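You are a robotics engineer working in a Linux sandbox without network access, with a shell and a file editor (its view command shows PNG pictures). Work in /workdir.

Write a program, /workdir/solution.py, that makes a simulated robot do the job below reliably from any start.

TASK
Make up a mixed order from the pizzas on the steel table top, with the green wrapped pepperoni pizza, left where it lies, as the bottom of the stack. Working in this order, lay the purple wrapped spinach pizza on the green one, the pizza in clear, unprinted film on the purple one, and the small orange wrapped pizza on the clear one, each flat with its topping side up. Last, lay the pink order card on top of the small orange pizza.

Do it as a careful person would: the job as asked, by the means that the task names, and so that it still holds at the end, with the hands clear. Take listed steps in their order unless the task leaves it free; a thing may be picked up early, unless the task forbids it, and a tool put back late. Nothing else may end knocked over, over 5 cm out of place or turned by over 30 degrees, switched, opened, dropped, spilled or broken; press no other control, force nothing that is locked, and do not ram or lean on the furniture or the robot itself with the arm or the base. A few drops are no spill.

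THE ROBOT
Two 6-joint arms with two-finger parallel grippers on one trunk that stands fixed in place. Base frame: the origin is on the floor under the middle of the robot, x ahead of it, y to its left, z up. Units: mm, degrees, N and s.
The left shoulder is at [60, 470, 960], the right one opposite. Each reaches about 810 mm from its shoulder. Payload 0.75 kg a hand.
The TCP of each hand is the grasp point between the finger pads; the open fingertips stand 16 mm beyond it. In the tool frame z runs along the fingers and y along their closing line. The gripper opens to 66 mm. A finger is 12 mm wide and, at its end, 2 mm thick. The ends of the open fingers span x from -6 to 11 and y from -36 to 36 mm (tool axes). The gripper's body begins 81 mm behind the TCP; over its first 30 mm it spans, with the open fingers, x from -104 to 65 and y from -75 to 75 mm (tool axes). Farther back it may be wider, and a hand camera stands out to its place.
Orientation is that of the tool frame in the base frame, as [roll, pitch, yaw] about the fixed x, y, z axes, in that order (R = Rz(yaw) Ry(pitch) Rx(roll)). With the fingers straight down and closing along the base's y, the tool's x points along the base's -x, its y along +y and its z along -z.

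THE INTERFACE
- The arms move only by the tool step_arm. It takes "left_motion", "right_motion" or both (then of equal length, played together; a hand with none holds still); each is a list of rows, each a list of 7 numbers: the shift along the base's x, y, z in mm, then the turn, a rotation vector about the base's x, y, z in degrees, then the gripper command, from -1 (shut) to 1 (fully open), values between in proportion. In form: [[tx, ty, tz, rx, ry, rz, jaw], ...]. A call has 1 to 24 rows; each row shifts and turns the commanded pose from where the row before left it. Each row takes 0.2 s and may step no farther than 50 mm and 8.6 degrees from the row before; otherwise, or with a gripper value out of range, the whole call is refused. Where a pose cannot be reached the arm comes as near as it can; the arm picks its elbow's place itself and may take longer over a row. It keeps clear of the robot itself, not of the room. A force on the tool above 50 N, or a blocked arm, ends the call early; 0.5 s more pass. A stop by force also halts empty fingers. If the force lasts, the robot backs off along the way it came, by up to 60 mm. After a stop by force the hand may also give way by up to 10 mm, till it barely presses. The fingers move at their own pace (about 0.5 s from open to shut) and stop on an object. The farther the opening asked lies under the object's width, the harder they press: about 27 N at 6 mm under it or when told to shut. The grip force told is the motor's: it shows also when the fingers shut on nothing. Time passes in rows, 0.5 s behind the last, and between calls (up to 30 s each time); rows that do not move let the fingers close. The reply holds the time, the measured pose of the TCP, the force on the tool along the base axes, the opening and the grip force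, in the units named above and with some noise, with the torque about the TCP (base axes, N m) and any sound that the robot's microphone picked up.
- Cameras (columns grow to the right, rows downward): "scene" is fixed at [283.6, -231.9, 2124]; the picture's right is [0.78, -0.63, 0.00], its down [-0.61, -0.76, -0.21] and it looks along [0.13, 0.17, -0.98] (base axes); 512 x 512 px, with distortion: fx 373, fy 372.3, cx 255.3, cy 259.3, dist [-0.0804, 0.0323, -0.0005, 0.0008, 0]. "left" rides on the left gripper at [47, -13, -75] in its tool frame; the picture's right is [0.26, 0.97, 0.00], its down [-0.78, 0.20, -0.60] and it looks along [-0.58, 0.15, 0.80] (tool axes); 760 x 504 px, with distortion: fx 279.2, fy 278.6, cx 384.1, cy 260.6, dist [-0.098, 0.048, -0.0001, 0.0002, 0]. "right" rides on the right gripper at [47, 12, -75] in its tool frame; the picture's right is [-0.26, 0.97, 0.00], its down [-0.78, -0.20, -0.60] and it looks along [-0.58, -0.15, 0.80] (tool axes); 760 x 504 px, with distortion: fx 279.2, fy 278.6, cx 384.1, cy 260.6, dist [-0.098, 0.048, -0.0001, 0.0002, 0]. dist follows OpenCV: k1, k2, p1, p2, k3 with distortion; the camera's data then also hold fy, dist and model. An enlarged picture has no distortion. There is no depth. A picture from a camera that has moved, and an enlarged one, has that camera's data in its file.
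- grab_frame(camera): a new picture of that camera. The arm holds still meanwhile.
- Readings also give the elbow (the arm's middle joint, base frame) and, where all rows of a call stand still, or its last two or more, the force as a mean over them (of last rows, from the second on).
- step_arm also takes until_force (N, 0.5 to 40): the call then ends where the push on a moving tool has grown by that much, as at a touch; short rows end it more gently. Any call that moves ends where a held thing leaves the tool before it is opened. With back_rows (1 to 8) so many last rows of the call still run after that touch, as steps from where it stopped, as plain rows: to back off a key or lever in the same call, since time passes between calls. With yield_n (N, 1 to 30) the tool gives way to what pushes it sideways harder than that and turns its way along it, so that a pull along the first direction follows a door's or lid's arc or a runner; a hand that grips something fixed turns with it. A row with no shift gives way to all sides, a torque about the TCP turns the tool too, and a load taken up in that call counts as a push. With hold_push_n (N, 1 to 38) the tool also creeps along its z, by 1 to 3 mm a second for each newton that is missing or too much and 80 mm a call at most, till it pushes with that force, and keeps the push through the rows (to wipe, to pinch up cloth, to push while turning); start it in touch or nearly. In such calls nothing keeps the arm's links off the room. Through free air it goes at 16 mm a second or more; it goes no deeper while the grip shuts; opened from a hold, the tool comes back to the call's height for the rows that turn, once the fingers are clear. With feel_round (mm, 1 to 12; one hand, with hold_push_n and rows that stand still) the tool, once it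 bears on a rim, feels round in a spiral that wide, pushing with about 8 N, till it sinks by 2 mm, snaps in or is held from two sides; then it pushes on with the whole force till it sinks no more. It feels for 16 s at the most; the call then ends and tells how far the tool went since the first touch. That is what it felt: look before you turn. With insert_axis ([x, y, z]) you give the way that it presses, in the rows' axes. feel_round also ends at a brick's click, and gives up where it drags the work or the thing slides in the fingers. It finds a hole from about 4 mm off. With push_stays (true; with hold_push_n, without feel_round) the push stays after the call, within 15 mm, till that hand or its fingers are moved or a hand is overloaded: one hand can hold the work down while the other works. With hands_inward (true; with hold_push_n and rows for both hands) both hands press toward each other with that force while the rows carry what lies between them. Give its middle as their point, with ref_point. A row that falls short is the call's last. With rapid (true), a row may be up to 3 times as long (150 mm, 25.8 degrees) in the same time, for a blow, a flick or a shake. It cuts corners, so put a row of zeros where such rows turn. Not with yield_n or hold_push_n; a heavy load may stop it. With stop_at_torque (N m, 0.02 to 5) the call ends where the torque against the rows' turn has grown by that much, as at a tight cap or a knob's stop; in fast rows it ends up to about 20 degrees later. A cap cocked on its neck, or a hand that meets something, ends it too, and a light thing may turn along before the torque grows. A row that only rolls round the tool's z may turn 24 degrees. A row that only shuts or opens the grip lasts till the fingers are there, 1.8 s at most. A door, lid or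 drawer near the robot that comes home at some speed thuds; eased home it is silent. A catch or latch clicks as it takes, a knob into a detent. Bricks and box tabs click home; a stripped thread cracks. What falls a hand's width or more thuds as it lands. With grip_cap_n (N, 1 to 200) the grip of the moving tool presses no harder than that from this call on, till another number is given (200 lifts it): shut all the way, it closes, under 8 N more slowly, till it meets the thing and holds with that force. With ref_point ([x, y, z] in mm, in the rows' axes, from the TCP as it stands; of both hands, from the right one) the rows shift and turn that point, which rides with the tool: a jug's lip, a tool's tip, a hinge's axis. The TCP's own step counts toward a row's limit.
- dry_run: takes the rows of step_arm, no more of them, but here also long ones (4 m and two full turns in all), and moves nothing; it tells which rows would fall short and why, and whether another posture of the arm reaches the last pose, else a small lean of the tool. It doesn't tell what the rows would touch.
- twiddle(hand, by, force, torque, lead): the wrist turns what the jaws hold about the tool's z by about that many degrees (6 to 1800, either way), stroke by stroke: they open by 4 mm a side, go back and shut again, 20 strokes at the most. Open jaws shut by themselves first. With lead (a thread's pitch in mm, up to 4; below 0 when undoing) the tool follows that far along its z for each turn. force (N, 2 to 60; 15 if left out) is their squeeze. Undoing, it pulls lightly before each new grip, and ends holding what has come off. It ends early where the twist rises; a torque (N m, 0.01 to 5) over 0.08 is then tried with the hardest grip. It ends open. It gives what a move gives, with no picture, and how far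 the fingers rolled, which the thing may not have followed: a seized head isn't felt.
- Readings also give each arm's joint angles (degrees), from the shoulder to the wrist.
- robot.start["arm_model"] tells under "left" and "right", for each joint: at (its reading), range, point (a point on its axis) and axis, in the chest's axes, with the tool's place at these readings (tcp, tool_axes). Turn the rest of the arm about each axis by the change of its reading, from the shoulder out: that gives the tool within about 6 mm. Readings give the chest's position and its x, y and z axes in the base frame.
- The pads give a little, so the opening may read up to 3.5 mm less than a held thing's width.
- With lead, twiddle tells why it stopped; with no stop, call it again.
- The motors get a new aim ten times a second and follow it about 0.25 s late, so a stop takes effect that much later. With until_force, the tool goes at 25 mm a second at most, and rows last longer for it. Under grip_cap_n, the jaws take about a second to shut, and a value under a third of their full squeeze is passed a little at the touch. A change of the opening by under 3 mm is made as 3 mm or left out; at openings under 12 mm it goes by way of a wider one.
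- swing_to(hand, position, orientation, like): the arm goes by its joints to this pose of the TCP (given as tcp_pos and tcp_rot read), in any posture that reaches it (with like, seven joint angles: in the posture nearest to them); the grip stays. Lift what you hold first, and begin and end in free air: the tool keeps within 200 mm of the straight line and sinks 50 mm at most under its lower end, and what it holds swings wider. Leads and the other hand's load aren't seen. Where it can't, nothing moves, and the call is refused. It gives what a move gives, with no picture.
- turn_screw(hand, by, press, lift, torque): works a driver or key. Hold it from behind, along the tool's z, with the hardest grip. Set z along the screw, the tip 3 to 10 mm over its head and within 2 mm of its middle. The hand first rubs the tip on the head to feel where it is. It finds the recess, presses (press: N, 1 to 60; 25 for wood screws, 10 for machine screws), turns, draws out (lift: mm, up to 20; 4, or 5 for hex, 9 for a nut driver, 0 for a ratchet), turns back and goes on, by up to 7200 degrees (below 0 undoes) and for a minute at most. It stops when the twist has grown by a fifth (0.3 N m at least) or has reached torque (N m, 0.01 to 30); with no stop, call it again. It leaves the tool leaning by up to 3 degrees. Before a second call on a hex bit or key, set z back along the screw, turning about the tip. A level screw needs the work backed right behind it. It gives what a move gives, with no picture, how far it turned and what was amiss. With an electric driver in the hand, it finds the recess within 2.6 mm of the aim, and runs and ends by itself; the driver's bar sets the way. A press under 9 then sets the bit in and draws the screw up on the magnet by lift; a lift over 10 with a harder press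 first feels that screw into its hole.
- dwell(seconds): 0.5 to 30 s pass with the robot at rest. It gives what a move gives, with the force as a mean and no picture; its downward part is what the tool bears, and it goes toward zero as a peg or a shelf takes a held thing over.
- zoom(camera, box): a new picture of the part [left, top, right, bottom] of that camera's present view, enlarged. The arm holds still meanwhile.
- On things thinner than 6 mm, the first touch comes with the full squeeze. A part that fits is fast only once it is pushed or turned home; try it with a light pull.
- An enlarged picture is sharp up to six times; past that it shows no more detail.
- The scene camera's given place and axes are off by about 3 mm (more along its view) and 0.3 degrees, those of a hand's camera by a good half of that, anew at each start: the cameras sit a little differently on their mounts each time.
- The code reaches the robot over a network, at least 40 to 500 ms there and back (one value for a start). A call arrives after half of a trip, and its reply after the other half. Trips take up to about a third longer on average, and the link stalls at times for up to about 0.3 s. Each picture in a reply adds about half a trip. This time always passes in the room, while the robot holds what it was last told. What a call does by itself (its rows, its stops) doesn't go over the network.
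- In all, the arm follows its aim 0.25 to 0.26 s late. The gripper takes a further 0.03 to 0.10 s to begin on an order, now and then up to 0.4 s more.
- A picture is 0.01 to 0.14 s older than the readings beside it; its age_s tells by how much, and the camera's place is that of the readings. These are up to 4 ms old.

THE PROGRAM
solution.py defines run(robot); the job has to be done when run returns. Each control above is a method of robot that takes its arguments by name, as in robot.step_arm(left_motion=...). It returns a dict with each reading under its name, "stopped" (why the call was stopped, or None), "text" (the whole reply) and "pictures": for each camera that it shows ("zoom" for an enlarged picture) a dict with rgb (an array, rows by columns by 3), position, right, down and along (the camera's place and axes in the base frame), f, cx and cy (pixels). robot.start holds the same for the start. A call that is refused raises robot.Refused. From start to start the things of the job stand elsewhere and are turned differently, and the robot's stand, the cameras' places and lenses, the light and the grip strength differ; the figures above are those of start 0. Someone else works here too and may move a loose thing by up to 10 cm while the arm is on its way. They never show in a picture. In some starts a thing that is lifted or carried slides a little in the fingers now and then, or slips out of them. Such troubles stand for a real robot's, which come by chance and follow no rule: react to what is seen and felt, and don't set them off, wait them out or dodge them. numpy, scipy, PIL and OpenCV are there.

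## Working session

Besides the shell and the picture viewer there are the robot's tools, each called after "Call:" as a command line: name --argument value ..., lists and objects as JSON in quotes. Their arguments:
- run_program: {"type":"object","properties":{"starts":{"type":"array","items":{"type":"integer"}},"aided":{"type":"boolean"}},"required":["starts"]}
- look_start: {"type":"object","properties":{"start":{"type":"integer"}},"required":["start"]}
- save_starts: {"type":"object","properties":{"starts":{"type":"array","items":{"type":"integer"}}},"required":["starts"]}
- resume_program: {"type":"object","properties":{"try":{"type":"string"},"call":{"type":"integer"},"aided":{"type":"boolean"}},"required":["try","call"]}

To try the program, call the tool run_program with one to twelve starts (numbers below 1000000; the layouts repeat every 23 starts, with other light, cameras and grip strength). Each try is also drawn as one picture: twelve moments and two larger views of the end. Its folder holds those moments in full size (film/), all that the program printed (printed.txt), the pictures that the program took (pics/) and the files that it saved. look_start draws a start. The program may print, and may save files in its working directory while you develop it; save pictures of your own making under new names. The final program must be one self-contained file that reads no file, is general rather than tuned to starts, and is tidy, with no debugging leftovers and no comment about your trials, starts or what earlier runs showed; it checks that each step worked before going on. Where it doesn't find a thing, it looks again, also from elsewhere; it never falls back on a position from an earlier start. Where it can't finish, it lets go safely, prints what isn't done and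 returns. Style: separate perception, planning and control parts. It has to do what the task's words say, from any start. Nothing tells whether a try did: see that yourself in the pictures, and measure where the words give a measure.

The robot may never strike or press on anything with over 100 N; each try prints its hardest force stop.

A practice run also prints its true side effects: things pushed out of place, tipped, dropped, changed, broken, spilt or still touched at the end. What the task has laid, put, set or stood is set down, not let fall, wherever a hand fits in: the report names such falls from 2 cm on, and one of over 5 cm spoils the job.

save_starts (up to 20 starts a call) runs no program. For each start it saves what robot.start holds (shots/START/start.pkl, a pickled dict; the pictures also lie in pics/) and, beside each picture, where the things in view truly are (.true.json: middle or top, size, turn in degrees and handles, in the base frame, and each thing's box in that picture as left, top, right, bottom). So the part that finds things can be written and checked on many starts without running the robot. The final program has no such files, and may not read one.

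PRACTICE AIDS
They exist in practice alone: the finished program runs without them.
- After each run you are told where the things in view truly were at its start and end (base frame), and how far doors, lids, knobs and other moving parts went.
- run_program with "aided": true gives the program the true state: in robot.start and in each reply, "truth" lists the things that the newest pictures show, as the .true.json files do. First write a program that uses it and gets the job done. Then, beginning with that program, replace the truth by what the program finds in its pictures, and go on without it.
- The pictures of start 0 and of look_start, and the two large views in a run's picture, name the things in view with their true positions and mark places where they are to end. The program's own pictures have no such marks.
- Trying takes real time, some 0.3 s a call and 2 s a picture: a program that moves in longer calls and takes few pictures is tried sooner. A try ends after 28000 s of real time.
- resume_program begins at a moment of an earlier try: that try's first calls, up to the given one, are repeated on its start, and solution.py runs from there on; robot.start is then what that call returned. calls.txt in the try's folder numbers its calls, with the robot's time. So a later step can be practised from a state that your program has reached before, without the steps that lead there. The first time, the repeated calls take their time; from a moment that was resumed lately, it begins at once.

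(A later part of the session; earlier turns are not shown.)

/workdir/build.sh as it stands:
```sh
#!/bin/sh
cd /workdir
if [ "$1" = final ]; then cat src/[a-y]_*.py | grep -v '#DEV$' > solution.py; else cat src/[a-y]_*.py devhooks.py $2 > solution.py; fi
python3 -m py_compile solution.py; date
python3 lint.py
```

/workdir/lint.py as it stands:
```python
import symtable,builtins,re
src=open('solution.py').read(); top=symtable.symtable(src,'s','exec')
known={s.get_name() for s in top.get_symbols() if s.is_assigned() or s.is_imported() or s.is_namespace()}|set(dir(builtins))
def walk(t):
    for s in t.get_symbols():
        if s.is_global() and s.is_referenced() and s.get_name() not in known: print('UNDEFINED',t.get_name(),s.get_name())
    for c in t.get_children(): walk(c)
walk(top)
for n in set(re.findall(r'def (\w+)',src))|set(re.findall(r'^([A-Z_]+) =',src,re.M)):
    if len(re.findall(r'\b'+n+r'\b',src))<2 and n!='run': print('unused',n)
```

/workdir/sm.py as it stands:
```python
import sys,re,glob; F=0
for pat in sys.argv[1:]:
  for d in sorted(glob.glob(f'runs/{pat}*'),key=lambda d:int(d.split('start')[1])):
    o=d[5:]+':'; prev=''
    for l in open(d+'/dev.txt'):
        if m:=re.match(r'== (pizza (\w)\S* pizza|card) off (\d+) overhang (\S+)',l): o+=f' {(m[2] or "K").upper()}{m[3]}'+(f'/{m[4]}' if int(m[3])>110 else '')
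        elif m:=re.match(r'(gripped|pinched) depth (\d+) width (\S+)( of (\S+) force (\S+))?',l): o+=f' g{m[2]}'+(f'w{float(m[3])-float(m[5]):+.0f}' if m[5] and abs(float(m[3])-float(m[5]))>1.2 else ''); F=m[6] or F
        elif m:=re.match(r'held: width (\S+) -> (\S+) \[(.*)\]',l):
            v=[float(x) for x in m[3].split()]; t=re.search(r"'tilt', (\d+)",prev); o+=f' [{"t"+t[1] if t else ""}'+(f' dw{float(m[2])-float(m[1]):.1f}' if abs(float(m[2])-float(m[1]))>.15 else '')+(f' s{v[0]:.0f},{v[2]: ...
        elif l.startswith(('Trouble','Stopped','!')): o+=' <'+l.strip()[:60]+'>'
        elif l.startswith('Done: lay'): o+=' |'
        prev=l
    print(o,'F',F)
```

View /workdir/runs/030_start20/film.png

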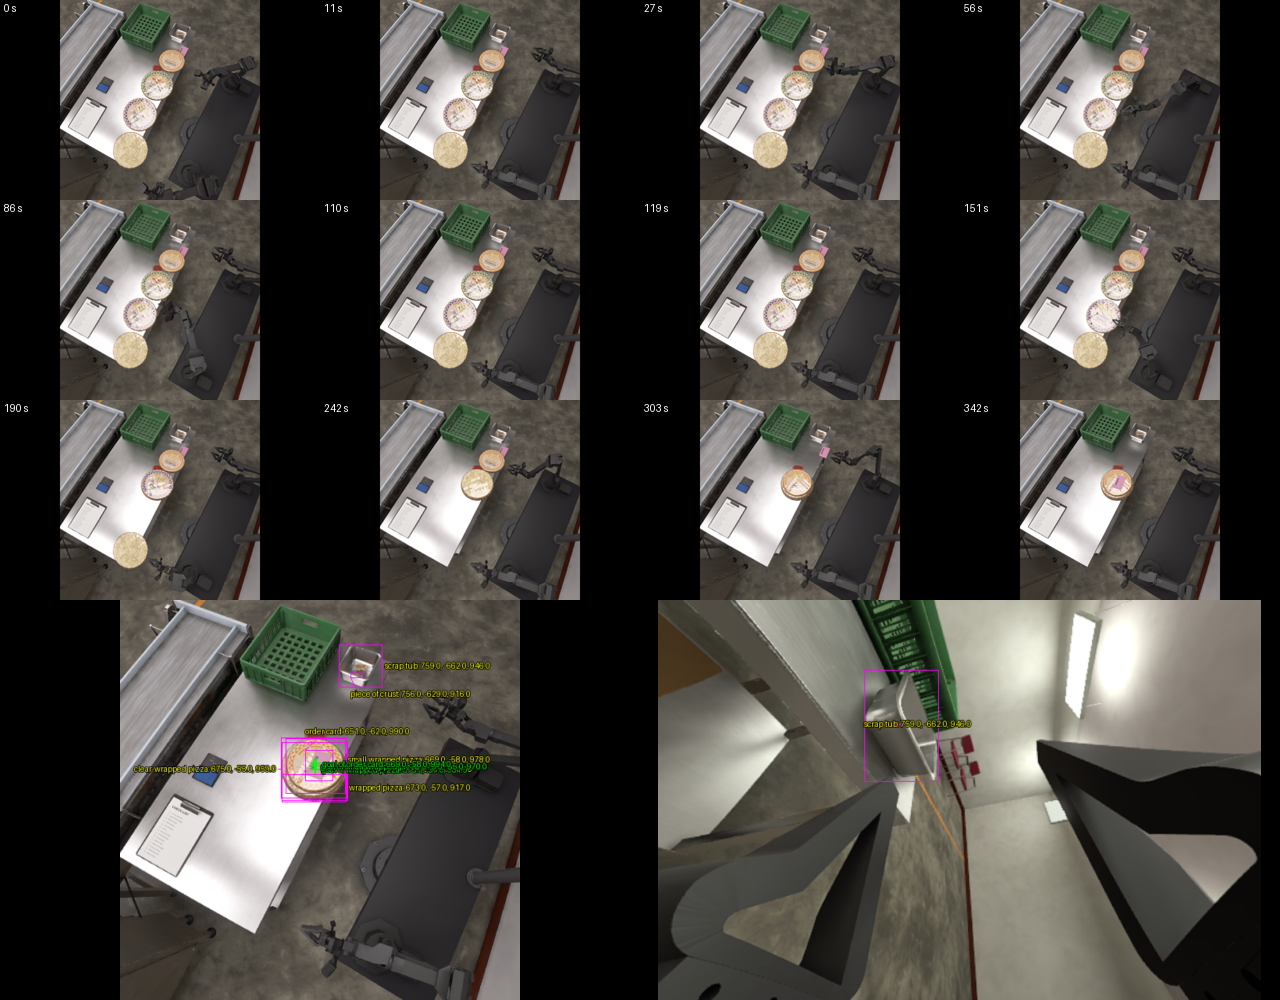

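Call:
run_program --starts '[231,255,282,306,330,354,380,404,428,453,478,502]'

```text
start 231: the program ran to its end; ended at 361 s after 227 calls; force stops 0; side effects: none; picture: runs/031_start231/film.png
truly, at the start (base frame, mm): wrapped pizza middle [636.0, 156.0, 904.0], turned -178.0 degrees; wrapped pizza middle [635.0, -154.0, 904.0], turned -178.0 degrees; clear-wrapped pizza middle [553.0, 537.0, 902.0], turned -54.0 degrees; small wrapped pizza middle [633.0, -449.0, 906.0], turned -178.0 degrees; order card middle [581.0, -615.0, 895.0], turned -88.0 degrees
truly, at the end (base frame, mm): wrapped pizza middle [636.0, -155.0, 927.0], turned 163.0 degrees; wrapped pizza middle [636.0, -154.0, 904.0], turned -178.0 degrees; clear-wrapped pizza middle [635.0, -153.0, 946.0], turned -59.0 degrees; small wrapped pizza middle [634.0, -153.0, 966.0], turned -157.0 degrees; order card middle [640.0, -150.0, 978.0], turned -86.0 degrees; scrap tub middle [702.0, -762.0, 933.0], turned -88.0 degrees
Done: find the pizzas and the table.
Done: lay the purple pizza on the green pizza.
Done: lay the clear-wrapped pizza on the purple pizza.
Done: lay the orange pizza on the clear-wrapped pizza.
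Done: lay the order card on the orange pizza.

start 255: the program ran to its end; ended at 388 s after 236 calls; force stops 0; side effects: none; picture: runs/031_start255/film.png
truly, at the start (base frame, mm): wrapped pizza middle [625.0, 167.0, 905.0], turned 176.0 degrees; wrapped pizza middle [600.0, -107.0, 905.0], turned 176.0 degrees; clear-wrapped pizza middle [657.0, 479.0, 903.0], turned 78.0 degrees; small wrapped pizza middle [568.0, -403.0, 906.0], turned 176.0 degrees; order card middle [515.0, -562.0, 897.0], turned -94.0 degrees
truly, at the end (base frame, mm): wrapped pizza middle [599.0, -105.0, 925.0], turned 155.0 degrees; wrapped pizza middle [600.0, -107.0, 905.0], turned 176.0 degrees; clear-wrapped pizza middle [602.0, -101.0, 942.0], turned 68.0 degrees; small wrapped pizza middle [598.0, -101.0, 959.0], turned -165.0 degrees; order card middle [602.0, -97.0, 970.0], turned -80.0 degrees; piece of crust middle [614.0, -696.0, 905.0]; scrap tub middle [612.0, -730.0, 935.0], turned -94.0 degrees; piece of crust middle [610.0, -763.0, 905.0]
Done: find the pizzas and the table.
Done: lay the purple pizza on the green pizza.
Done: lay the clear-wrapped pizza on the purple pizza.
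Done: lay the orange pizza on the clear-wrapped pizza.
Done: lay the order card on the orange pizza.

start 282: the program ran to its end; ended at 346 s after 225 calls; force stops 0; side effects: none; picture: runs/031_start282/film.png
truly, at the start (base frame, mm): wrapped pizza middle [615.0, 185.0, 904.0], turned 176.0 degrees; wrapped pizza middle [592.0, -119.0, 904.0], turned 176.0 degrees; clear-wrapped pizza middle [585.0, 488.0, 902.0], turned 176.0 degrees; small wrapped pizza middle [566.0, -418.0, 905.0], turned 176.0 degrees; order card middle [503.0, -569.0, 895.0], turned -94.0 degrees
truly, at the end (base frame, mm): wrapped pizza middle [594.0, -120.0, 925.0], turned 157.0 degrees; wrapped pizza middle [592.0, -119.0, 904.0], turned 176.0 degrees; clear-wrapped pizza middle [591.0, -119.0, 944.0], turned 156.0 degrees; small wrapped pizza middle [593.0, -120.0, 963.0], turned -165.0 degrees; order card middle [583.0, -121.0, 975.0], turned -82.0 degrees; piece of crust middle [603.0, -703.0, 904.0]; scrap tub middle [601.0, -736.0, 934.0], turned -94.0 degrees; piece of crust middle [599.0, -770.0, 903.0]
Done: find the pizzas and the table.
Done: lay the purple pizza on the green pizza.
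Done: lay the clear-wrapped pizza on the purple pizza.
Done: lay the orange pizza on the clear-wrapped pizza.
Done: lay the order card on the orange pizza.

start 306: the program ran to its end; ended at 385 s after 225 calls; force stops 0; side effects: none; picture: runs/031_start306/film.png
truly, at the start (base frame, mm): wrapped pizza middle [716.0, 224.0, 902.0], turned 179.0 degrees; wrapped pizza middle [697.0, -86.0, 902.0], turned 179.0 degrees; clear-wrapped pizza middle [652.0, 526.0, 899.0], turned 179.0 degrees; small wrapped pizza middle [677.0, -380.0, 903.0], turned 179.0 degrees; order card middle [621.0, -534.0, 893.0], turned -91.0 degrees
truly, at the end (base frame, mm): wrapped pizza middle [699.0, -87.0, 924.0], turned 160.0 degrees; wrapped pizza middle [697.0, -86.0, 902.0], turned 179.0 degrees; clear-wrapped pizza middle [699.0, -88.0, 944.0], turned 158.0 degrees; small wrapped pizza middle [697.0, -90.0, 963.0], turned -160.0 degrees; order card middle [684.0, -91.0, 975.0], turned -85.0 degrees; piece of crust middle [728.0, -663.0, 901.0]; scrap tub middle [727.0, -696.0, 931.0], turned -91.0 degrees; piece of crust middle [727.0, -730.0, 901.0]
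Done: find the pizzas and the table.
Done: lay the purple pizza on the green pizza.
Done: lay the clear-wrapped pizza on the purple pizza.
Done: lay the orange pizza on the clear-wrapped pizza.
Done: lay the order card on the orange pizza.

start 330: the program ran to its end; ended at 314 s after 220 calls; force stops 0; side effects: none; picture: runs/031_start330/film.png
truly, at the start (base frame, mm): wrapped pizza middle [621.0, 159.0, 905.0], turned -179.0 degrees; wrapped pizza middle [625.0, -146.0, 905.0], turned -179.0 degrees; clear-wrapped pizza middle [566.0, 458.0, 903.0], turned -179.0 degrees; small wrapped pizza middle [624.0, -446.0, 907.0], turned -179.0 degrees; order card middle [573.0, -602.0, 896.0], turned -89.0 degrees
truly, at the end (base frame, mm): wrapped pizza middle [625.0, -146.0, 927.0], turned 161.0 degrees; wrapped pizza middle [626.0, -147.0, 905.0], turned -179.0 degrees; clear-wrapped pizza middle [619.0, -144.0, 946.0], turned 160.0 degrees; small wrapped pizza middle [620.0, -146.0, 964.0], turned -161.0 degrees; order card middle [626.0, -144.0, 976.0], turned -84.0 degrees; piece of crust middle [685.0, -727.0, 905.0]; scrap tub middle [686.0, -760.0, 935.0], turned -89.0 degrees
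Done: find the pizzas and the table.
Done: lay the purple pizza on the green pizza.
Done: lay the clear-wrapped pizza on the purple pizza.
Done: lay the orange pizza on the clear-wrapped pizza.
Done: lay the order card on the orange pizza.

start 354: the program ran to its end; ended at 356 s after 235 calls; force stops 0; side effects: none; picture: runs/031_start354/film.png
truly, at the start (base frame, mm): wrapped pizza middle [685.0, 213.0, 912.0], turned 174.0 degrees; wrapped pizza middle [659.0, -69.0, 912.0], turned 174.0 degrees; clear-wrapped pizza middle [724.0, 520.0, 909.0], turned 170.0 degrees; small wrapped pizza middle [615.0, -355.0, 913.0], turned 174.0 degrees; order card middle [559.0, -513.0, 903.0], turned -96.0 degrees
truly, at the end (base frame, mm): wrapped pizza middle [658.0, -69.0, 931.0], turned 154.0 degrees; wrapped pizza middle [659.0, -69.0, 912.0], turned 174.0 degrees; clear-wrapped pizza middle [655.0, -68.0, 949.0], turned 151.0 degrees; small wrapped pizza middle [656.0, -69.0, 966.0], turned -165.0 degrees; order card middle [663.0, -67.0, 977.0], turned -80.0 degrees; scrap tub middle [653.0, -683.0, 942.0], turned -96.0 degrees; piece of crust middle [656.0, -649.0, 912.0]; piece of crust middle [650.0, -716.0, 911.0]
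Done: find the pizzas and the table.
Done: lay the purple pizza on the green pizza.
Done: lay the clear-wrapped pizza on the purple pizza.
Done: lay the orange pizza on the clear-wrapped pizza.
Done: lay the order card on the orange pizza.

start 380: the program ran to its end; ended at 329 s after 236 calls; force stops 0; side effects: none; picture: runs/031_start380/film.png
truly, at the start (base frame, mm): wrapped pizza middle [602.0, 173.0, 909.0], turned -86.0 degrees; wrapped pizza middle [598.0, -125.0, 909.0], turned -180.0 degrees; clear-wrapped pizza middle [609.0, 480.0, 907.0], turned -98.0 degrees; small wrapped pizza middle [590.0, -422.0, 910.0], turned -180.0 degrees; order card middle [550.0, -585.0, 901.0], turned -90.0 degrees
truly, at the end (base frame, mm): wrapped pizza middle [599.0, -123.0, 929.0], turned -104.0 degrees; wrapped pizza middle [599.0, -125.0, 909.0], turned -180.0 degrees; clear-wrapped pizza middle [595.0, -120.0, 946.0], turned -119.0 degrees; small wrapped pizza middle [598.0, -119.0, 963.0], turned -155.0 degrees; order card middle [603.0, -119.0, 974.0], turned -82.0 degrees; piece of crust middle [660.0, -711.0, 909.0]; scrap tub middle [661.0, -745.0, 939.0], turned -90.0 degrees; piece of crust middle [661.0, -778.0, 909.0]
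Done: find the pizzas and the table.
Done: lay the purple pizza on the green pizza.
Done: lay the clear-wrapped pizza on the purple pizza.
Done: lay the orange pizza on the clear-wrapped pizza.
Done: lay the order card on the orange pizza.

start 404: the program ran to its end; ended at 368 s after 219 calls; force stops 0; side effects: none; picture: runs/031_start404/film.png
truly, at the start (base frame, mm): wrapped pizza middle [632.0, 116.0, 903.0], turned -178.0 degrees; wrapped pizza middle [646.0, -167.0, 903.0], turned -178.0 degrees; clear-wrapped pizza middle [575.0, 439.0, 901.0], turned -178.0 degrees; small wrapped pizza middle [643.0, -456.0, 904.0], turned -178.0 degrees; order card middle [610.0, -620.0, 895.0], turned -88.0 degrees
truly, at the end (base frame, mm): wrapped pizza middle [643.0, -168.0, 923.0], turned 161.0 degrees; wrapped pizza middle [646.0, -167.0, 903.0], turned -178.0 degrees; clear-wrapped pizza middle [643.0, -167.0, 940.0], turned 163.0 degrees; small wrapped pizza middle [642.0, -166.0, 958.0], turned -157.0 degrees; order card middle [645.0, -167.0, 969.0], turned -87.0 degrees
Done: find the pizzas and the table.
Done: lay the purple pizza on the green pizza.
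Done: lay the clear-wrapped pizza on the purple pizza.
Done: lay the orange pizza on the clear-wrapped pizza.
Done: lay the order card on the orange pizza.

start 428: the program ran to its end; ended at 421 s after 253 calls; force stops 0; side effects: none; picture: runs/031_start428/film.png
truly, at the start (base frame, mm): wrapped pizza middle [651.0, 182.0, 915.0], turned -100.0 degrees; wrapped pizza middle [613.0, -146.0, 915.0], turned 175.0 degrees; clear-wrapped pizza middle [689.0, 462.0, 913.0], turned -167.0 degrees; small wrapped pizza middle [572.0, -432.0, 916.0], turned 175.0 degrees; order card middle [517.0, -590.0, 907.0], turned -95.0 degrees
truly, at the end (base frame, mm): wrapped pizza middle [614.0, -149.0, 935.0], turned -119.0 degrees; wrapped pizza middle [613.0, -146.0, 915.0], turned 175.0 degrees; clear-wrapped pizza middle [619.0, -148.0, 952.0], turned 174.0 degrees; small wrapped pizza middle [616.0, -152.0, 969.0], turned -167.0 degrees; order card middle [599.0, -152.0, 980.0], turned -88.0 degrees; piece of crust middle [615.0, -726.0, 915.0]; scrap tub middle [612.0, -760.0, 945.0], turned -95.0 degrees; piece of crust middle [610.0, -793.0, 915.0]
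Done: find the pizzas and the table.
Done: lay the purple pizza on the green pizza.
Done: lay the clear-wrapped pizza on the purple pizza.
Done: lay the orange pizza on the clear-wrapped pizza.
Done: lay the order card on the orange pizza.

start 453: the program ran to its end; ended at 353 s after 240 calls; force stops 0; side effects: none; picture: runs/031_start453/film.png
truly, at the start (base frame, mm): wrapped pizza middle [657.0, 239.0, 919.0], turned 179.0 degrees; wrapped pizza middle [649.0, -36.0, 919.0], turned 179.0 degrees; clear-wrapped pizza middle [665.0, 575.0, 916.0], turned 93.0 degrees; small wrapped pizza middle [634.0, -333.0, 920.0], turned 179.0 degrees; order card middle [590.0, -495.0, 911.0], turned -91.0 degrees
truly, at the end (base frame, mm): wrapped pizza middle [649.0, -37.0, 938.0], turned 162.0 degrees; wrapped pizza middle [649.0, -36.0, 919.0], turned 179.0 degrees; clear-wrapped pizza middle [650.0, -34.0, 955.0], turned 73.0 degrees; small wrapped pizza middle [648.0, -35.0, 972.0], turned -160.0 degrees; order card middle [609.0, -36.0, 983.0], turned -76.0 degrees; piece of crust middle [698.0, -623.0, 919.0]; scrap tub middle [697.0, -657.0, 949.0], turned -91.0 degrees; piece of crust middle [697.0, -690.0, 918.0]
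Done: find the pizzas and the table.
Done: lay the purple pizza on the green pizza.
Done: lay the clear-wrapped pizza on the purple pizza.
Done: lay the orange pizza on the clear-wrapped pizza.
Done: lay the order card on the orange pizza.

start 478: the program ran to its end; ended at 326 s after 228 calls; force stops 0; side effects: none; picture: runs/031_start478/film.png
truly, at the start (base frame, mm): wrapped pizza middle [601.0, 258.0, 919.0], turned -177.0 degrees; wrapped pizza middle [617.0, -41.0, 919.0], turned -177.0 degrees; clear-wrapped pizza middle [523.0, 606.0, 916.0], turned 60.0 degrees; small wrapped pizza middle [626.0, -346.0, 920.0], turned -177.0 degrees; order card middle [580.0, -504.0, 910.0], turned -87.0 degrees
truly, at the end (base frame, mm): wrapped pizza middle [618.0, -42.0, 941.0], turned 163.0 degrees; wrapped pizza middle [618.0, -42.0, 919.0], turned -177.0 degrees; clear-wrapped pizza middle [617.0, -39.0, 960.0], turned 49.0 degrees; small wrapped pizza middle [612.0, -41.0, 980.0], turned -156.0 degrees; order card middle [617.0, -39.0, 992.0], turned -69.0 degrees; piece of crust middle [696.0, -625.0, 918.0]; scrap tub middle [699.0, -658.0, 948.0], turned -87.0 degrees; piece of crust middle [700.0, -691.0, 918.0]
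Done: find the pizzas and the table.
Done: lay the purple pizza on the green pizza.
Done: lay the clear-wrapped pizza on the purple pizza.
Done: lay the orange pizza on the clear-wrapped pizza.
Done: lay the order card on the orange pizza.

start 502: the program ran to its end; ended at 342 s after 227 calls; force stops 0; side effects: none; picture: runs/031_start502/film.png
truly, at the start (base frame, mm): wrapped pizza middle [622.0, 141.0, 920.0], turned -89.0 degrees; wrapped pizza middle [620.0, -161.0, 920.0], turned 90.0 degrees; clear-wrapped pizza middle [532.0, 486.0, 917.0], turned -16.0 degrees; small wrapped pizza middle [594.0, -475.0, 921.0], turned -180.0 degrees; order card middle [542.0, -630.0, 911.0], turned -90.0 degrees
truly, at the end (base frame, mm): wrapped pizza middle [617.0, -160.0, 942.0], turned -107.0 degrees; wrapped pizza middle [620.0, -161.0, 920.0], turned 90.0 degrees; clear-wrapped pizza middle [616.0, -159.0, 961.0], turned -17.0 degrees; small wrapped pizza middle [615.0, -157.0, 981.0], turned -159.0 degrees; order card middle [620.0, -156.0, 993.0], turned -86.0 degrees; piece of crust middle [653.0, -756.0, 919.0]; scrap tub middle [654.0, -789.0, 949.0], turned -90.0 degrees
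Done: find the pizzas and the table.
Done: lay the purple pizza on the green pizza.
Done: lay the clear-wrapped pizza on the purple pizza.
Done: lay the orange pizza on the clear-wrapped pizza.
Done: lay the order card on the orange pizza.
```

```bash
cd /workdir && cp solution.py final_031.py && python3 - <<'E'
import glob,cv2,numpy as np,json
T=[]
for d in sorted(glob.glob('runs/03[01]_start*')):
    z=sorted(glob.glob(d+'/pics/*_zoom.png'))
    if not z: continue
    im=cv2.resize(cv2.imread(z[-1]),(250,250),interpolation=cv2.INTER_AREA)
    cv2.putText(im,d.split('start')[1],(4,18),0,0.6,(0,0,255),2); T.append(im)
T+= [np.zeros_like(T[0])]*(-len(T)%6)
cv2.imwrite('pics/v.png',np.vstack([np.hstack(T[i:i+6]) for i in range(0,len(T),6)]))
E
cat sab1.py sab2.py; grep -l "Trouble" runs/03[01]*/printed.txt; grep -h "Trouble" runs/0{19,2}*/printed.txt | cut -c1-70 | sort | uniq -c | sort -rn | head -20
```

```text
SABOTAGE = {'p': ['before'], 'c': ['before'], 'o': ['before'], None: ['high']}
SABOTAGE = {'p': ['high'], 'c': ['high'], 'o': ['high'], None: ['high']}
      7 Trouble: the card isn't to be seen
      3 Trouble: the fingers shut beside the card
      2 Trouble: the right arm stopped: stopped in row 9 (right hand): the for
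      1 Trouble: the right arm stopped: stopped in row 10 (right hand): the fo
      1 Trouble: the right arm can't go that way
      1 Trouble: the orange pizza has slid in the fingers
```

View /workdir/pics/v.png

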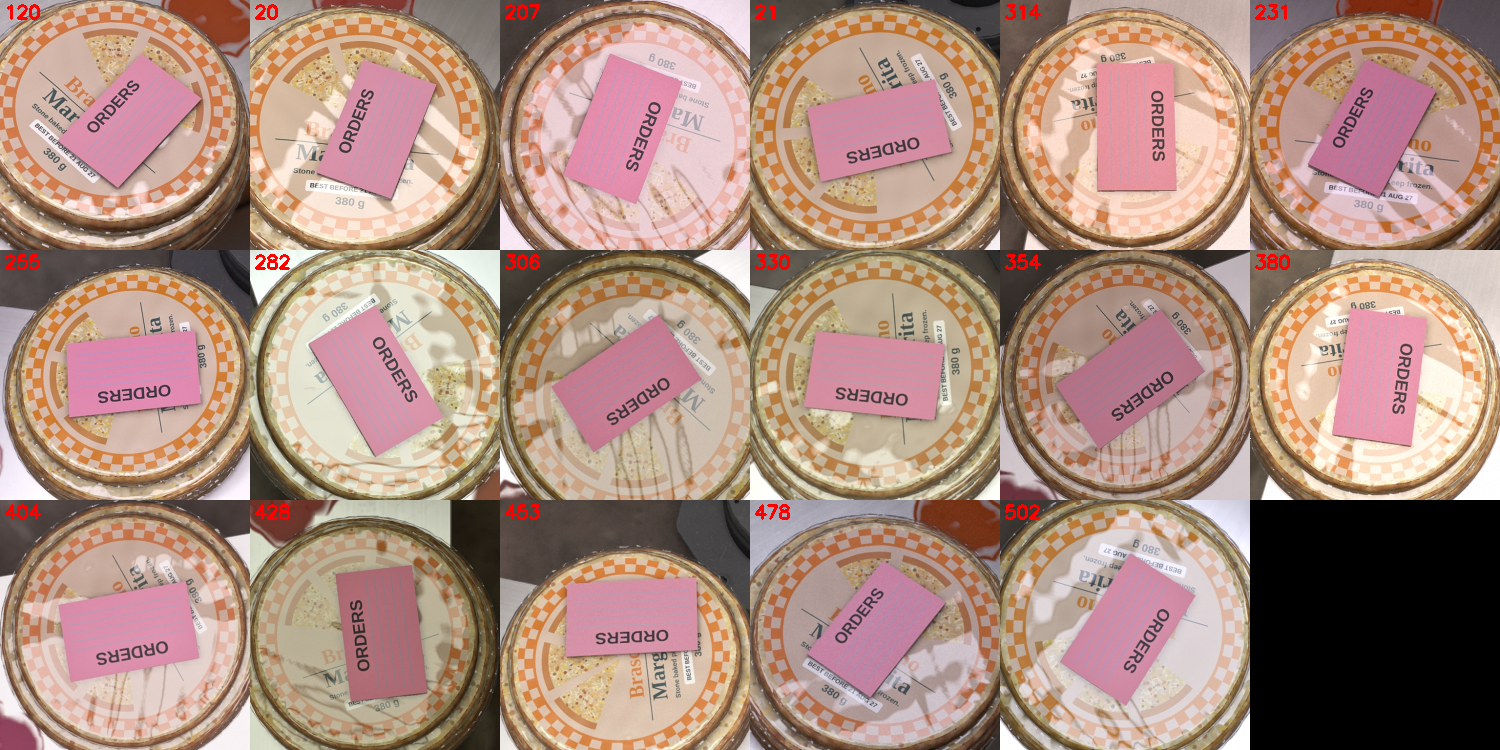

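```bash
cd /workdir && ./build.sh dev sab1.py
```

```text
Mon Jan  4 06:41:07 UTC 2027
```

Call:
run_program --starts '[13,19,20,21,32,35,37,39,47,48,76,77]' --aided true

```text
start 13: the program ran to its end; ended at 634 s after 446 calls; force stops 0; side effects: order card was dropped, not set down; order card was let fall 9 cm into its place; picture: runs/032_start13/film.png
truly, at the start (base frame, mm): wrapped pizza middle [632.0, 116.0, 903.0], turned -178.0 degrees; wrapped pizza middle [646.0, -167.0, 903.0], turned -178.0 degrees; clear-wrapped pizza middle [575.0, 439.0, 901.0], turned -178.0 degrees; small wrapped pizza middle [643.0, -456.0, 904.0], turned -178.0 degrees; order card middle [610.0, -620.0, 895.0], turned -88.0 degrees
truly, at the end (base frame, mm): wrapped pizza middle [646.0, -166.0, 923.0], turned 158.0 degrees; wrapped pizza middle [646.0, -167.0, 903.0], turned -178.0 degrees; clear-wrapped pizza middle [646.0, -165.0, 940.0], turned 164.0 degrees; small wrapped pizza middle [645.0, -162.0, 958.0], turned -150.0 degrees; order card middle [631.0, -380.0, 894.0], turned -116.0 degrees
! moved p 67
! moved c 119
! moved o 75
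! dropped None high 0.59
Trouble: sabotage
Trouble: the card isn't to be seen
Trouble: the card isn't to be seen
Trouble: the card isn't to be seen
Stopped, as the card isn't to be seen. Not done: lay the order card on the orange pizza.

start 19: the program ran to its end; ended at 525 s after 429 calls; force stops 4, the hardest at 50 N; side effects: order card on the floor; picture: runs/032_start19/film.png
truly, at the start (base frame, mm): wrapped pizza middle [622.0, 141.0, 920.0], turned -89.0 degrees; wrapped pizza middle [620.0, -161.0, 920.0], turned 90.0 degrees; clear-wrapped pizza middle [532.0, 486.0, 917.0], turned -16.0 degrees; small wrapped pizza middle [594.0, -475.0, 921.0], turned -180.0 degrees; order card middle [542.0, -630.0, 911.0], turned -90.0 degrees
truly, at the end (base frame, mm): wrapped pizza middle [619.0, -158.0, 942.0], turned -107.0 degrees; wrapped pizza middle [620.0, -161.0, 920.0], turned 90.0 degrees; clear-wrapped pizza middle [617.0, -156.0, 961.0], turned -28.0 degrees; small wrapped pizza middle [618.0, -157.0, 981.0], turned -162.0 degrees; order card middle [520.0, -691.0, 10.0], turned -59.0 degrees; piece of crust middle [653.0, -756.0, 919.0]; scrap tub middle [654.0, -789.0, 949.0], turned -90.0 degrees
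! moved p 61
! moved c 107
! moved o 49
! heard thud 381.9
Trouble: the right arm stopped: stopped in row 14 (right hand): the force on the tool passed its limit at 50 N (the readings are from after the stop); the commanded pose is now the measured one
Trouble: the right arm stopped: stopped in row 14 (right hand): the force on the tool passed its limit at 50 N (the readings are from after the stop); the commanded pose is now the measured one
Trouble: the right arm stopped: stopped in row 14 (right hand): the force on the tool passed its limit at 50 N (the readings are from after the stop); the commanded pose is now the measured one
Trouble: the right arm stopped: stopped in row 14 (right hand): the force on the tool passed its limit at 50 N (the readings are from after the stop); the commanded pose is now the measured one
Stopped, as the right arm stopped: stopped in row 14 (right hand): the force on the tool passed its limit at 50 N (the readings are from after the stop); the commanded pose is now the measured one. Not done: lay the order card on the orange pizza.

start 20: the program ran to its end; ended at 664 s after 453 calls; force stops 0; side effects: order card on the floor; order card was dropped, not set down; order card was let fall 95 cm into its place; picture: runs/032_start20/film.png
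truly, at the start (base frame, mm): wrapped pizza middle [663.0, 253.0, 917.0], turned -176.0 degrees; wrapped pizza middle [673.0, -57.0, 917.0], turned -176.0 degrees; clear-wrapped pizza middle [572.0, 548.0, 914.0], turned -176.0 degrees; small wrapped pizza middle [680.0, -352.0, 918.0], turned -176.0 degrees; order card middle [638.0, -511.0, 908.0], turned -86.0 degrees
truly, at the end (base frame, mm): wrapped pizza middle [674.0, -55.0, 939.0], turned 166.0 degrees; wrapped pizza middle [673.0, -57.0, 917.0], turned -176.0 degrees; clear-wrapped pizza middle [673.0, -55.0, 959.0], turned 157.0 degrees; small wrapped pizza middle [672.0, -59.0, 978.0], turned -156.0 degrees; order card middle [226.0, -423.0, 7.0], turned -117.0 degrees; piece of crust middle [756.0, -629.0, 916.0]; scrap tub middle [759.0, -662.0, 946.0], turned -86.0 degrees
! moved p 67
! moved c 145
! moved o 56
! dropped None high 0.74
! heard thud, thud 513.7
Trouble: sabotage
Trouble: the card isn't to be seen
Trouble: the card isn't to be seen
Trouble: the card isn't to be seen
Stopped, as the card isn't to be seen. Not done: lay the order card on the orange pizza.

start 21: the program ran to its end; ended at 544 s after 416 calls; force stops 0; side effects: none; picture: runs/032_start21/film.png
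truly, at the start (base frame, mm): wrapped pizza middle [585.0, 200.0, 907.0], turned -5.0 degrees; wrapped pizza middle [571.0, -97.0, 907.0], turned 179.0 degrees; clear-wrapped pizza middle [554.0, 568.0, 905.0], turned 72.0 degrees; small wrapped pizza middle [561.0, -401.0, 908.0], turned 179.0 degrees; order card middle [506.0, -556.0, 898.0], turned -91.0 degrees
truly, at the end (base frame, mm): wrapped pizza middle [570.0, -95.0, 929.0], turned -30.0 degrees; wrapped pizza middle [572.0, -97.0, 907.0], turned 179.0 degrees; clear-wrapped pizza middle [569.0, -95.0, 948.0], turned 51.0 degrees; small wrapped pizza middle [570.0, -96.0, 968.0], turned -162.0 degrees; order card middle [578.0, -93.0, 980.0], turned -80.0 degrees; piece of crust middle [614.0, -683.0, 906.0]; scrap tub middle [614.0, -717.0, 936.0], turned -91.0 degrees; piece of crust middle [614.0, -750.0, 906.0]
! moved p 90
! moved c 53
! moved o 66
! dropped None high 0.67
Trouble: sabotage

start 32: the program ran to its end; ended at 727 s after 551 calls; force stops 0; side effects: none; picture: runs/032_start32/film.png
truly, at the start (base frame, mm): wrapped pizza middle [685.0, 213.0, 912.0], turned 174.0 degrees; wrapped pizza middle [659.0, -69.0, 912.0], turned 174.0 degrees; clear-wrapped pizza middle [724.0, 520.0, 909.0], turned 170.0 degrees; small wrapped pizza middle [615.0, -355.0, 913.0], turned 174.0 degrees; order card middle [559.0, -513.0, 903.0], turned -96.0 degrees
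truly, at the end (base frame, mm): wrapped pizza middle [662.0, -69.0, 931.0], turned 155.0 degrees; wrapped pizza middle [660.0, -70.0, 912.0], turned 174.0 degrees; clear-wrapped pizza middle [659.0, -65.0, 949.0], turned 146.0 degrees; small wrapped pizza middle [659.0, -65.0, 966.0], turned -177.0 degrees; order card middle [664.0, -66.0, 977.0], turned -92.0 degrees; scrap tub middle [653.0, -683.0, 942.0], turned -96.0 degrees; piece of crust middle [655.0, -649.0, 912.0]; piece of crust middle [649.0, -716.0, 911.0]
! moved p 54
! moved c 66
! moved o 76
! dropped None high 0.56
Trouble: sabotage

start 35: the program ran to its end; ended at 476 s after 281 calls; force stops 0; side effects: none; picture: runs/032_start35/film.png
truly, at the start (base frame, mm): wrapped pizza middle [602.0, 173.0, 909.0], turned -86.0 degrees; wrapped pizza middle [598.0, -125.0, 909.0], turned -180.0 degrees; clear-wrapped pizza middle [609.0, 480.0, 907.0], turned -98.0 degrees; small wrapped pizza middle [590.0, -422.0, 910.0], turned -180.0 degrees; order card middle [550.0, -585.0, 901.0], turned -90.0 degrees
truly, at the end (base frame, mm): wrapped pizza middle [639.0, 175.0, 909.0], turned -85.0 degrees; wrapped pizza middle [598.0, -125.0, 909.0], turned -180.0 degrees; clear-wrapped pizza middle [609.0, 480.0, 907.0], turned -98.0 degrees; small wrapped pizza middle [590.0, -422.0, 910.0], turned -180.0 degrees; order card middle [550.0, -585.0, 901.0], turned -90.0 degrees; piece of crust middle [660.0, -711.0, 909.0]; scrap tub middle [661.0, -745.0, 939.0], turned -90.0 degrees; piece of crust middle [661.0, -778.0, 909.0]
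! moved p 62
Stopped, as the step doesn't come to an end. Not done: lay the purple pizza on the green pizza; lay the clear-wrapped pizza on the purple pizza; lay the orange pizza on the clear-wrapped pizza; lay the order card on the orange pizza.

start 37: the program ran to its end; ended at 826 s after 554 calls; force stops 0; side effects: order card on the floor; picture: runs/032_start37/film.png
truly, at the start (base frame, mm): wrapped pizza middle [651.0, 182.0, 915.0], turned -100.0 degrees; wrapped pizza middle [613.0, -146.0, 915.0], turned 175.0 degrees; clear-wrapped pizza middle [689.0, 462.0, 913.0], turned -167.0 degrees; small wrapped pizza middle [572.0, -432.0, 916.0], turned 175.0 degrees; order card middle [517.0, -591.0, 907.0], turned -95.0 degrees
truly, at the end (base frame, mm): wrapped pizza middle [611.0, -143.0, 935.0], turned -119.0 degrees; wrapped pizza middle [613.0, -146.0, 915.0], turned 175.0 degrees; clear-wrapped pizza middle [607.0, -141.0, 952.0], turned 168.0 degrees; small wrapped pizza middle [607.0, -143.0, 969.0], turned 171.0 degrees; order card middle [474.0, -627.0, 7.0], turned -56.0 degrees; piece of crust middle [615.0, -726.0, 915.0]; scrap tub middle [612.0, -760.0, 945.0], turned -95.0 degrees; piece of crust middle [610.0, -793.0, 915.0]
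! moved p 81
! moved c 67
! moved o 84
! heard thud 407.5
Trouble: the card isn't to be seen
Stopped, as the step doesn't come to an end. Not done: lay the order card on the orange pizza.

start 39: the program ran to its end; ended at 660 s after 428 calls; force stops 4, the hardest at 59 N; side effects: order card on the floor; order card was dropped, not set down; order card was let fall 90 cm into its place; picture: runs/032_start39/film.png
truly, at the start (base frame, mm): wrapped pizza middle [657.0, 239.0, 919.0], turned 179.0 degrees; wrapped pizza middle [649.0, -36.0, 919.0], turned 179.0 degrees; clear-wrapped pizza middle [665.0, 575.0, 916.0], turned 93.0 degrees; small wrapped pizza middle [633.0, -334.0, 920.0], turned 179.0 degrees; order card middle [590.0, -495.0, 911.0], turned -91.0 degrees
truly, at the end (base frame, mm): wrapped pizza middle [650.0, -36.0, 938.0], turned 160.0 degrees; wrapped pizza middle [649.0, -36.0, 919.0], turned 179.0 degrees; clear-wrapped pizza middle [650.0, -34.0, 955.0], turned 76.0 degrees; small wrapped pizza middle [649.0, -37.0, 972.0], turned -147.0 degrees; order card middle [408.0, -269.0, 10.0], turned 169.0 degrees; piece of crust middle [697.0, -624.0, 919.0]; scrap tub middle [697.0, -657.0, 949.0], turned -91.0 degrees; piece of crust middle [697.0, -690.0, 918.0]
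! moved p 91
Trouble: the left arm stopped: stopped in row 17 (left hand): the force on the tool passed its limit at 59 N (the readings are from after the stop); the commanded pose is now the measured one
! moved o 75
! dropped None high 0.62
! heard thud 546.8
Trouble: sabotage
Trouble: the right arm stopped: stopped in row 15 (right hand): the force on the tool passed its limit at 58 N (the readings are from after the stop); the commanded pose is now the measured one
Trouble: the right arm stopped: stopped in row 15 (right hand): the force on the tool passed its limit at 57 N (the readings are from after the stop); the commanded pose is now the measured one
Trouble: the right arm stopped: stopped in row 15 (right hand): the force on the tool passed its limit at 50 N (the readings are from after the stop); the commanded pose is now the measured one
Stopped, as the right arm stopped: stopped in row 15 (right hand): the force on the tool passed its limit at 50 N (the readings are from after the stop); the commanded pose is now the measured one. Not done: lay the order card on the orange pizza.

start 47: the program ran to its end; ended at 398 s after 284 calls; force stops 0; side effects: none; picture: runs/032_start47/film.png
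truly, at the start (base frame, mm): wrapped pizza middle [636.0, 156.0, 904.0], turned -178.0 degrees; wrapped pizza middle [635.0, -154.0, 904.0], turned -178.0 degrees; clear-wrapped pizza middle [553.0, 537.0, 902.0], turned -54.0 degrees; small wrapped pizza middle [633.0, -449.0, 906.0], turned -178.0 degrees; order card middle [581.0, -615.0, 895.0], turned -88.0 degrees
truly, at the end (base frame, mm): wrapped pizza middle [658.0, 163.0, 904.0], turned 178.0 degrees; wrapped pizza middle [635.0, -154.0, 904.0], turned -178.0 degrees; clear-wrapped pizza middle [553.0, 537.0, 902.0], turned -54.0 degrees; small wrapped pizza middle [633.0, -449.0, 906.0], turned -178.0 degrees; order card middle [581.0, -615.0, 895.0], turned -88.0 degrees; piece of crust middle [701.0, -728.0, 903.0]; scrap tub middle [702.0, -762.0, 933.0], turned -88.0 degrees
! moved p 48
Stopped, as the step doesn't come to an end. Not done: lay the purple pizza on the green pizza; lay the clear-wrapped pizza on the purple pizza; lay the orange pizza on the clear-wrapped pizza; lay the order card on the orange pizza.

start 48: the program ran to its end; ended at 520 s after 421 calls; force stops 0; side effects: none; picture: runs/032_start48/film.png
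truly, at the start (base frame, mm): wrapped pizza middle [625.0, 167.0, 905.0], turned 176.0 degrees; wrapped pizza middle [600.0, -107.0, 905.0], turned 176.0 degrees; clear-wrapped pizza middle [657.0, 479.0, 903.0], turned 78.0 degrees; small wrapped pizza middle [568.0, -403.0, 906.0], turned 176.0 degrees; order card middle [515.0, -561.0, 897.0], turned -94.0 degrees
truly, at the end (base frame, mm): wrapped pizza middle [600.0, -108.0, 925.0], turned 148.0 degrees; wrapped pizza middle [600.0, -107.0, 905.0], turned 176.0 degrees; clear-wrapped pizza middle [596.0, -105.0, 942.0], turned 61.0 degrees; small wrapped pizza middle [599.0, -105.0, 959.0], turned -180.0 degrees; order card middle [605.0, -101.0, 970.0], turned -101.0 degrees; piece of crust middle [614.0, -696.0, 905.0]; scrap tub middle [612.0, -730.0, 935.0], turned -94.0 degrees; piece of crust middle [610.0, -763.0, 905.0]
! moved p 84
! moved c 46
! moved o 99
! dropped None high 0.51
Trouble: sabotage

start 76: the program ran to its end; ended at 655 s after 413 calls; force stops 0; side effects: none; picture: runs/032_start76/film.png
truly, at the start (base frame, mm): wrapped pizza middle [716.0, 224.0, 902.0], turned 179.0 degrees; wrapped pizza middle [697.0, -86.0, 902.0], turned 179.0 degrees; clear-wrapped pizza middle [652.0, 526.0, 899.0], turned 179.0 degrees; small wrapped pizza middle [677.0, -380.0, 903.0], turned 179.0 degrees; order card middle [620.0, -534.0, 893.0], turned -91.0 degrees
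truly, at the end (base frame, mm): wrapped pizza middle [699.0, -86.0, 924.0], turned 159.0 degrees; wrapped pizza middle [699.0, -86.0, 902.0], turned 179.0 degrees; clear-wrapped pizza middle [696.0, -85.0, 944.0], turned 163.0 degrees; small wrapped pizza middle [689.0, -89.0, 963.0], turned -173.0 degrees; order card middle [653.0, -99.0, 975.0], turned -90.0 degrees; piece of crust middle [728.0, -663.0, 901.0]; scrap tub middle [727.0, -696.0, 931.0], turned -91.0 degrees; piece of crust middle [727.0, -730.0, 901.0]
! moved p 89
! moved c 121
! moved o 77
! dropped None high 0.56
Trouble: sabotage

start 77: the program ran to its end; ended at 487 s after 377 calls; force stops 0; side effects: none; picture: runs/032_start77/film.png
truly, at the start (base frame, mm): wrapped pizza middle [621.0, 159.0, 905.0], turned -179.0 degrees; wrapped pizza middle [625.0, -146.0, 905.0], turned -179.0 degrees; clear-wrapped pizza middle [566.0, 458.0, 903.0], turned -179.0 degrees; small wrapped pizza middle [624.0, -446.0, 907.0], turned -179.0 degrees; order card middle [573.0, -602.0, 896.0], turned -89.0 degrees
truly, at the end (base frame, mm): wrapped pizza middle [625.0, -147.0, 927.0], turned 160.0 degrees; wrapped pizza middle [625.0, -146.0, 905.0], turned -179.0 degrees; clear-wrapped pizza middle [625.0, -146.0, 946.0], turned 163.0 degrees; small wrapped pizza middle [622.0, -148.0, 964.0], turned -171.0 degrees; order card middle [630.0, -149.0, 976.0], turned -117.0 degrees; piece of crust middle [685.0, -727.0, 905.0]; scrap tub middle [686.0, -760.0, 935.0], turned -89.0 degrees
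! moved p 58
! moved c 154
! moved o 99
! dropped None high 0.51
Trouble: sabotage
```

```bash
cd /workdir && cp final_031.py solution.py && python3 sm.py 032
```

```text
032_start13: <! moved p 67> P291/-13 P289/29 g22 P292/71 g61 [t2] [t2] P68 P1 | <! moved c 119> C612/-25 C601/25 g18 C602/70 g59 [t2] [t2] [t2] C69 C2 | <! moved o 75> O285/-28 O270/27 g20 O273/62 g52 [t3] [t3] O79 O2 | K464/14.1 K464/23.1 g15 <! dropped None high 0.59> <Trouble: sabotage> <Trouble: the card isn't to be seen> <Trouble: the card isn't to be seen> <Trouble: the card isn't to be seen> <Stopped, as the card isn't to be seen. Not done: lay the ord> F 33.3
032_start19: <! moved p 61> P309/-26 P312/29 g22 P318/79 g68 [t2] [t2] P74 P3 | <! moved c 107> C639/13 C638/28 g19 C638/78 g66 [t3] [t3] [t3] C78 C3 | <! moved o 49> O314/-1 O318/25 g18 O321/68 g58 <! heard thud 381.9> [t2] [t2] O86 O2 | K407/214.3 <Trouble: the right arm stopped: stopped in row 14 (right han> K405/214.2 <Trouble: the right arm stopped: stopped in row 14 (right han> K405/214.4 <Trouble: the right arm stopped: stopped in row 14 (right han> K405/214.2 <Trouble: the right arm stopped: stopped in row 14 (right han> <Stopped, as the right arm stopped: stopped in row 14 (right > F 32.7
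032_start20: <! moved p 67> P320/-25 P315/26 g19 P317/79 g68 [t2] [t2] P75 P2 | <! moved c 145> C622/-34 C614/26 g19 C614/78 g66 [t1] [t2] [t2] C78 C4 | <! moved o 56> O284/-7 O304/27 g20 O307/68 g59 [t2] [t5 dw1.2 s6,8] O76 O4 | K467/16.0 K468/31.5 g16 <! dropped None high 0.74> <! heard thud, thud 513.7> <Trouble: sabotage> <Trouble: the card isn't to be seen> <Trouble: the card isn't to be seen> <Trouble: the card isn't to be seen> <Stopped, as the card isn't to be seen. Not done: lay the ord> F 33.4
032_start21: <! moved p 90> P320/-39 P308/12 P308/20 g13 P309/78 g67 [t2] [t2 dw0.6] P77 P3 | <! moved c 53> C658/26 g19 C657/74 g65 [t1] [t1 dw0.4 s2,5] [t1 dw0.4] C74 C1 | <! moved o 66> O302/-17 O321/28 g20 O325/72 g58 [t2] [t2 s0,-6] O91 O2 | K472/17.6 K476/31.0 g16 <! dropped None high 0.67> <Trouble: sabotage> K232/11.2 K239/29.3 g16 K8 | F 33.0
032_start32: <! moved p 54> P288/-1 P288/5 P288/8 P288/12 P287/16 P287/18 P287/21 g14 P288/70 g61 [t2] [t2] P69 P2 | <! moved c 66> C599/-24 C596/-13 C592/1 C592/3 C590/8 C590/10 C589/14 C590/17 C590/21 g14 C589/70 g59 [t2] [t2] [t2] C71 C4 | <! moved o 76> O276/-28 O317/33 g26 O317/63 g52 [t2] [t2] [t2] O80 O1 | K472/42.7 g16 <! dropped None high 0.56> <Trouble: sabotage> K223/8.2 K229/37.6 g16 K5 | F 33.1
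032_start35: <! moved p 62> P305/-9 P305/-6 P305/-4 P304/-2 P304/-1 P304/1 P304/2 P304/4 P304/5 P304/7 P304/8 P303/9 P303/10 P303/11 <Stopped, as the step doesn't come to an end. Not done: lay t> F 33.1
032_start37: <! moved p 81> P340/-35 P333/26 g19 P335/69 g60 [t2] [t2] [t2] P67 P4 | <! moved c 67> C619/-38 C612/26 g19 C609/69 g59 [t1] [t1] [t2] C70 C5 | <! moved o 84> O279/-34 O316/39 g32 O322/62 g52 <! heard thud 407.5> [t3 s-3,-0] [t3] [t3] O75 O3 | K190/-100.7 K192/-91.3 K192/-91.5 K190/-101.3 K192/-91.6 <Trouble: the card isn't to be seen> K192/-91.5 K192/-91.5 K190/-100.7 K192/-91.5 K190/-101.3 K192/-91.7 K192/-91.3 K192/-91.4 <Stopped, as the step doesn't come to an end. Not done: lay t> F 19.7
032_start39: <! moved p 91> P291/-41 P283/32 g25 P282/69 g60 [t2] [t3] P66 P1 | <Trouble: the left arm stopped: stopped in row 17 (left hand)> C609/3 C609/29 g22 C607/66 g58 [t2] [t2] [t2] C69 C1 | <! moved o 75> O284/-31 O263/29 g22 O263/63 g51 [t2] [t2] O81 O2 | K431/-36.1 K434/36.5 g16 <! dropped None high 0.62> <! heard thud 546.8> <Trouble: sabotage> K338/230.8 <Trouble: the right arm stopped: stopped in row 15 (right han> K338/230.8 <Trouble: the right arm stopped: stopped in row 15 (right han> K338/230.8 <Trouble: the right arm stopped: stopped in row 15 (right han> <Stopped, as the right arm stopped: stopped in row 15 (right > F 20.9
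032_start47: <! moved p 48> P315/-4 P315/-1 P315/1 P315/4 P316/6 P316/8 P316/9 P316/11 P316/12 P316/14 P317/15 P317/17 P317/17 P317/18 <Stopped, as the step doesn't come to an end. Not done: lay t> F 20.9
032_start48: <! moved p 84> P288/-32 P281/5 P275/23 g16 P277/68 g59 [t3 dw0.7] [t4 dw1.1] P64 P2 | <! moved c 46> C590/-4 C590/2 C587/23 g16 C587/69 g58 [t3 dw1.0 s3,1] [t3 dw1.0 s-3,-0] [t3 dw1.2] C69 C4 | <! moved o 99> O328/-52 O276/24 g17 O278/62 g51 [t1] [t3 dw0.7] O79 O3 | K467/25.2 g13 K468/34.3 g14 <! dropped None high 0.51> <Trouble: sabotage> K238/51.0 g16 K7 | F 25.8
032_start76: <! moved p 89> P327/-47 P314/27 g20 P313/77 g68 [t2] [t2] P74 P0 | <! moved c 121> C612/-14 C607/23 g16 C607/77 g66 [t3] [t3 dw0.9 s-5,0] [t2 dw0.9] C77 C4 | <! moved o 77> O282/-28 O334/29 g22 O338/70 g58 [t2] [t1 s-0,-3] O87 O1 | K482/29.9 g13 K480/35.9 g16 <! dropped None high 0.56> <Trouble: sabotage> K230/-17.5 K240/33.4 g13 K37 | F 27.7
032_start77: <! moved p 58> P310/-1 P304/25 g18 P304/77 g65 [t2] [t2] P73 P1 | <! moved c 154> C633/-49 C622/23 g16 C619/74 g64 [t2] [t2] [t3] C76 C1 | <! moved o 99> O323/-55 O318/27 g20 O319/68 g57 [t2] [t2] O85 O2 | K458/46.0 g16 <! dropped None high 0.51> <Trouble: sabotage> K230/59.6 g16 K9 | F 30.0
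```

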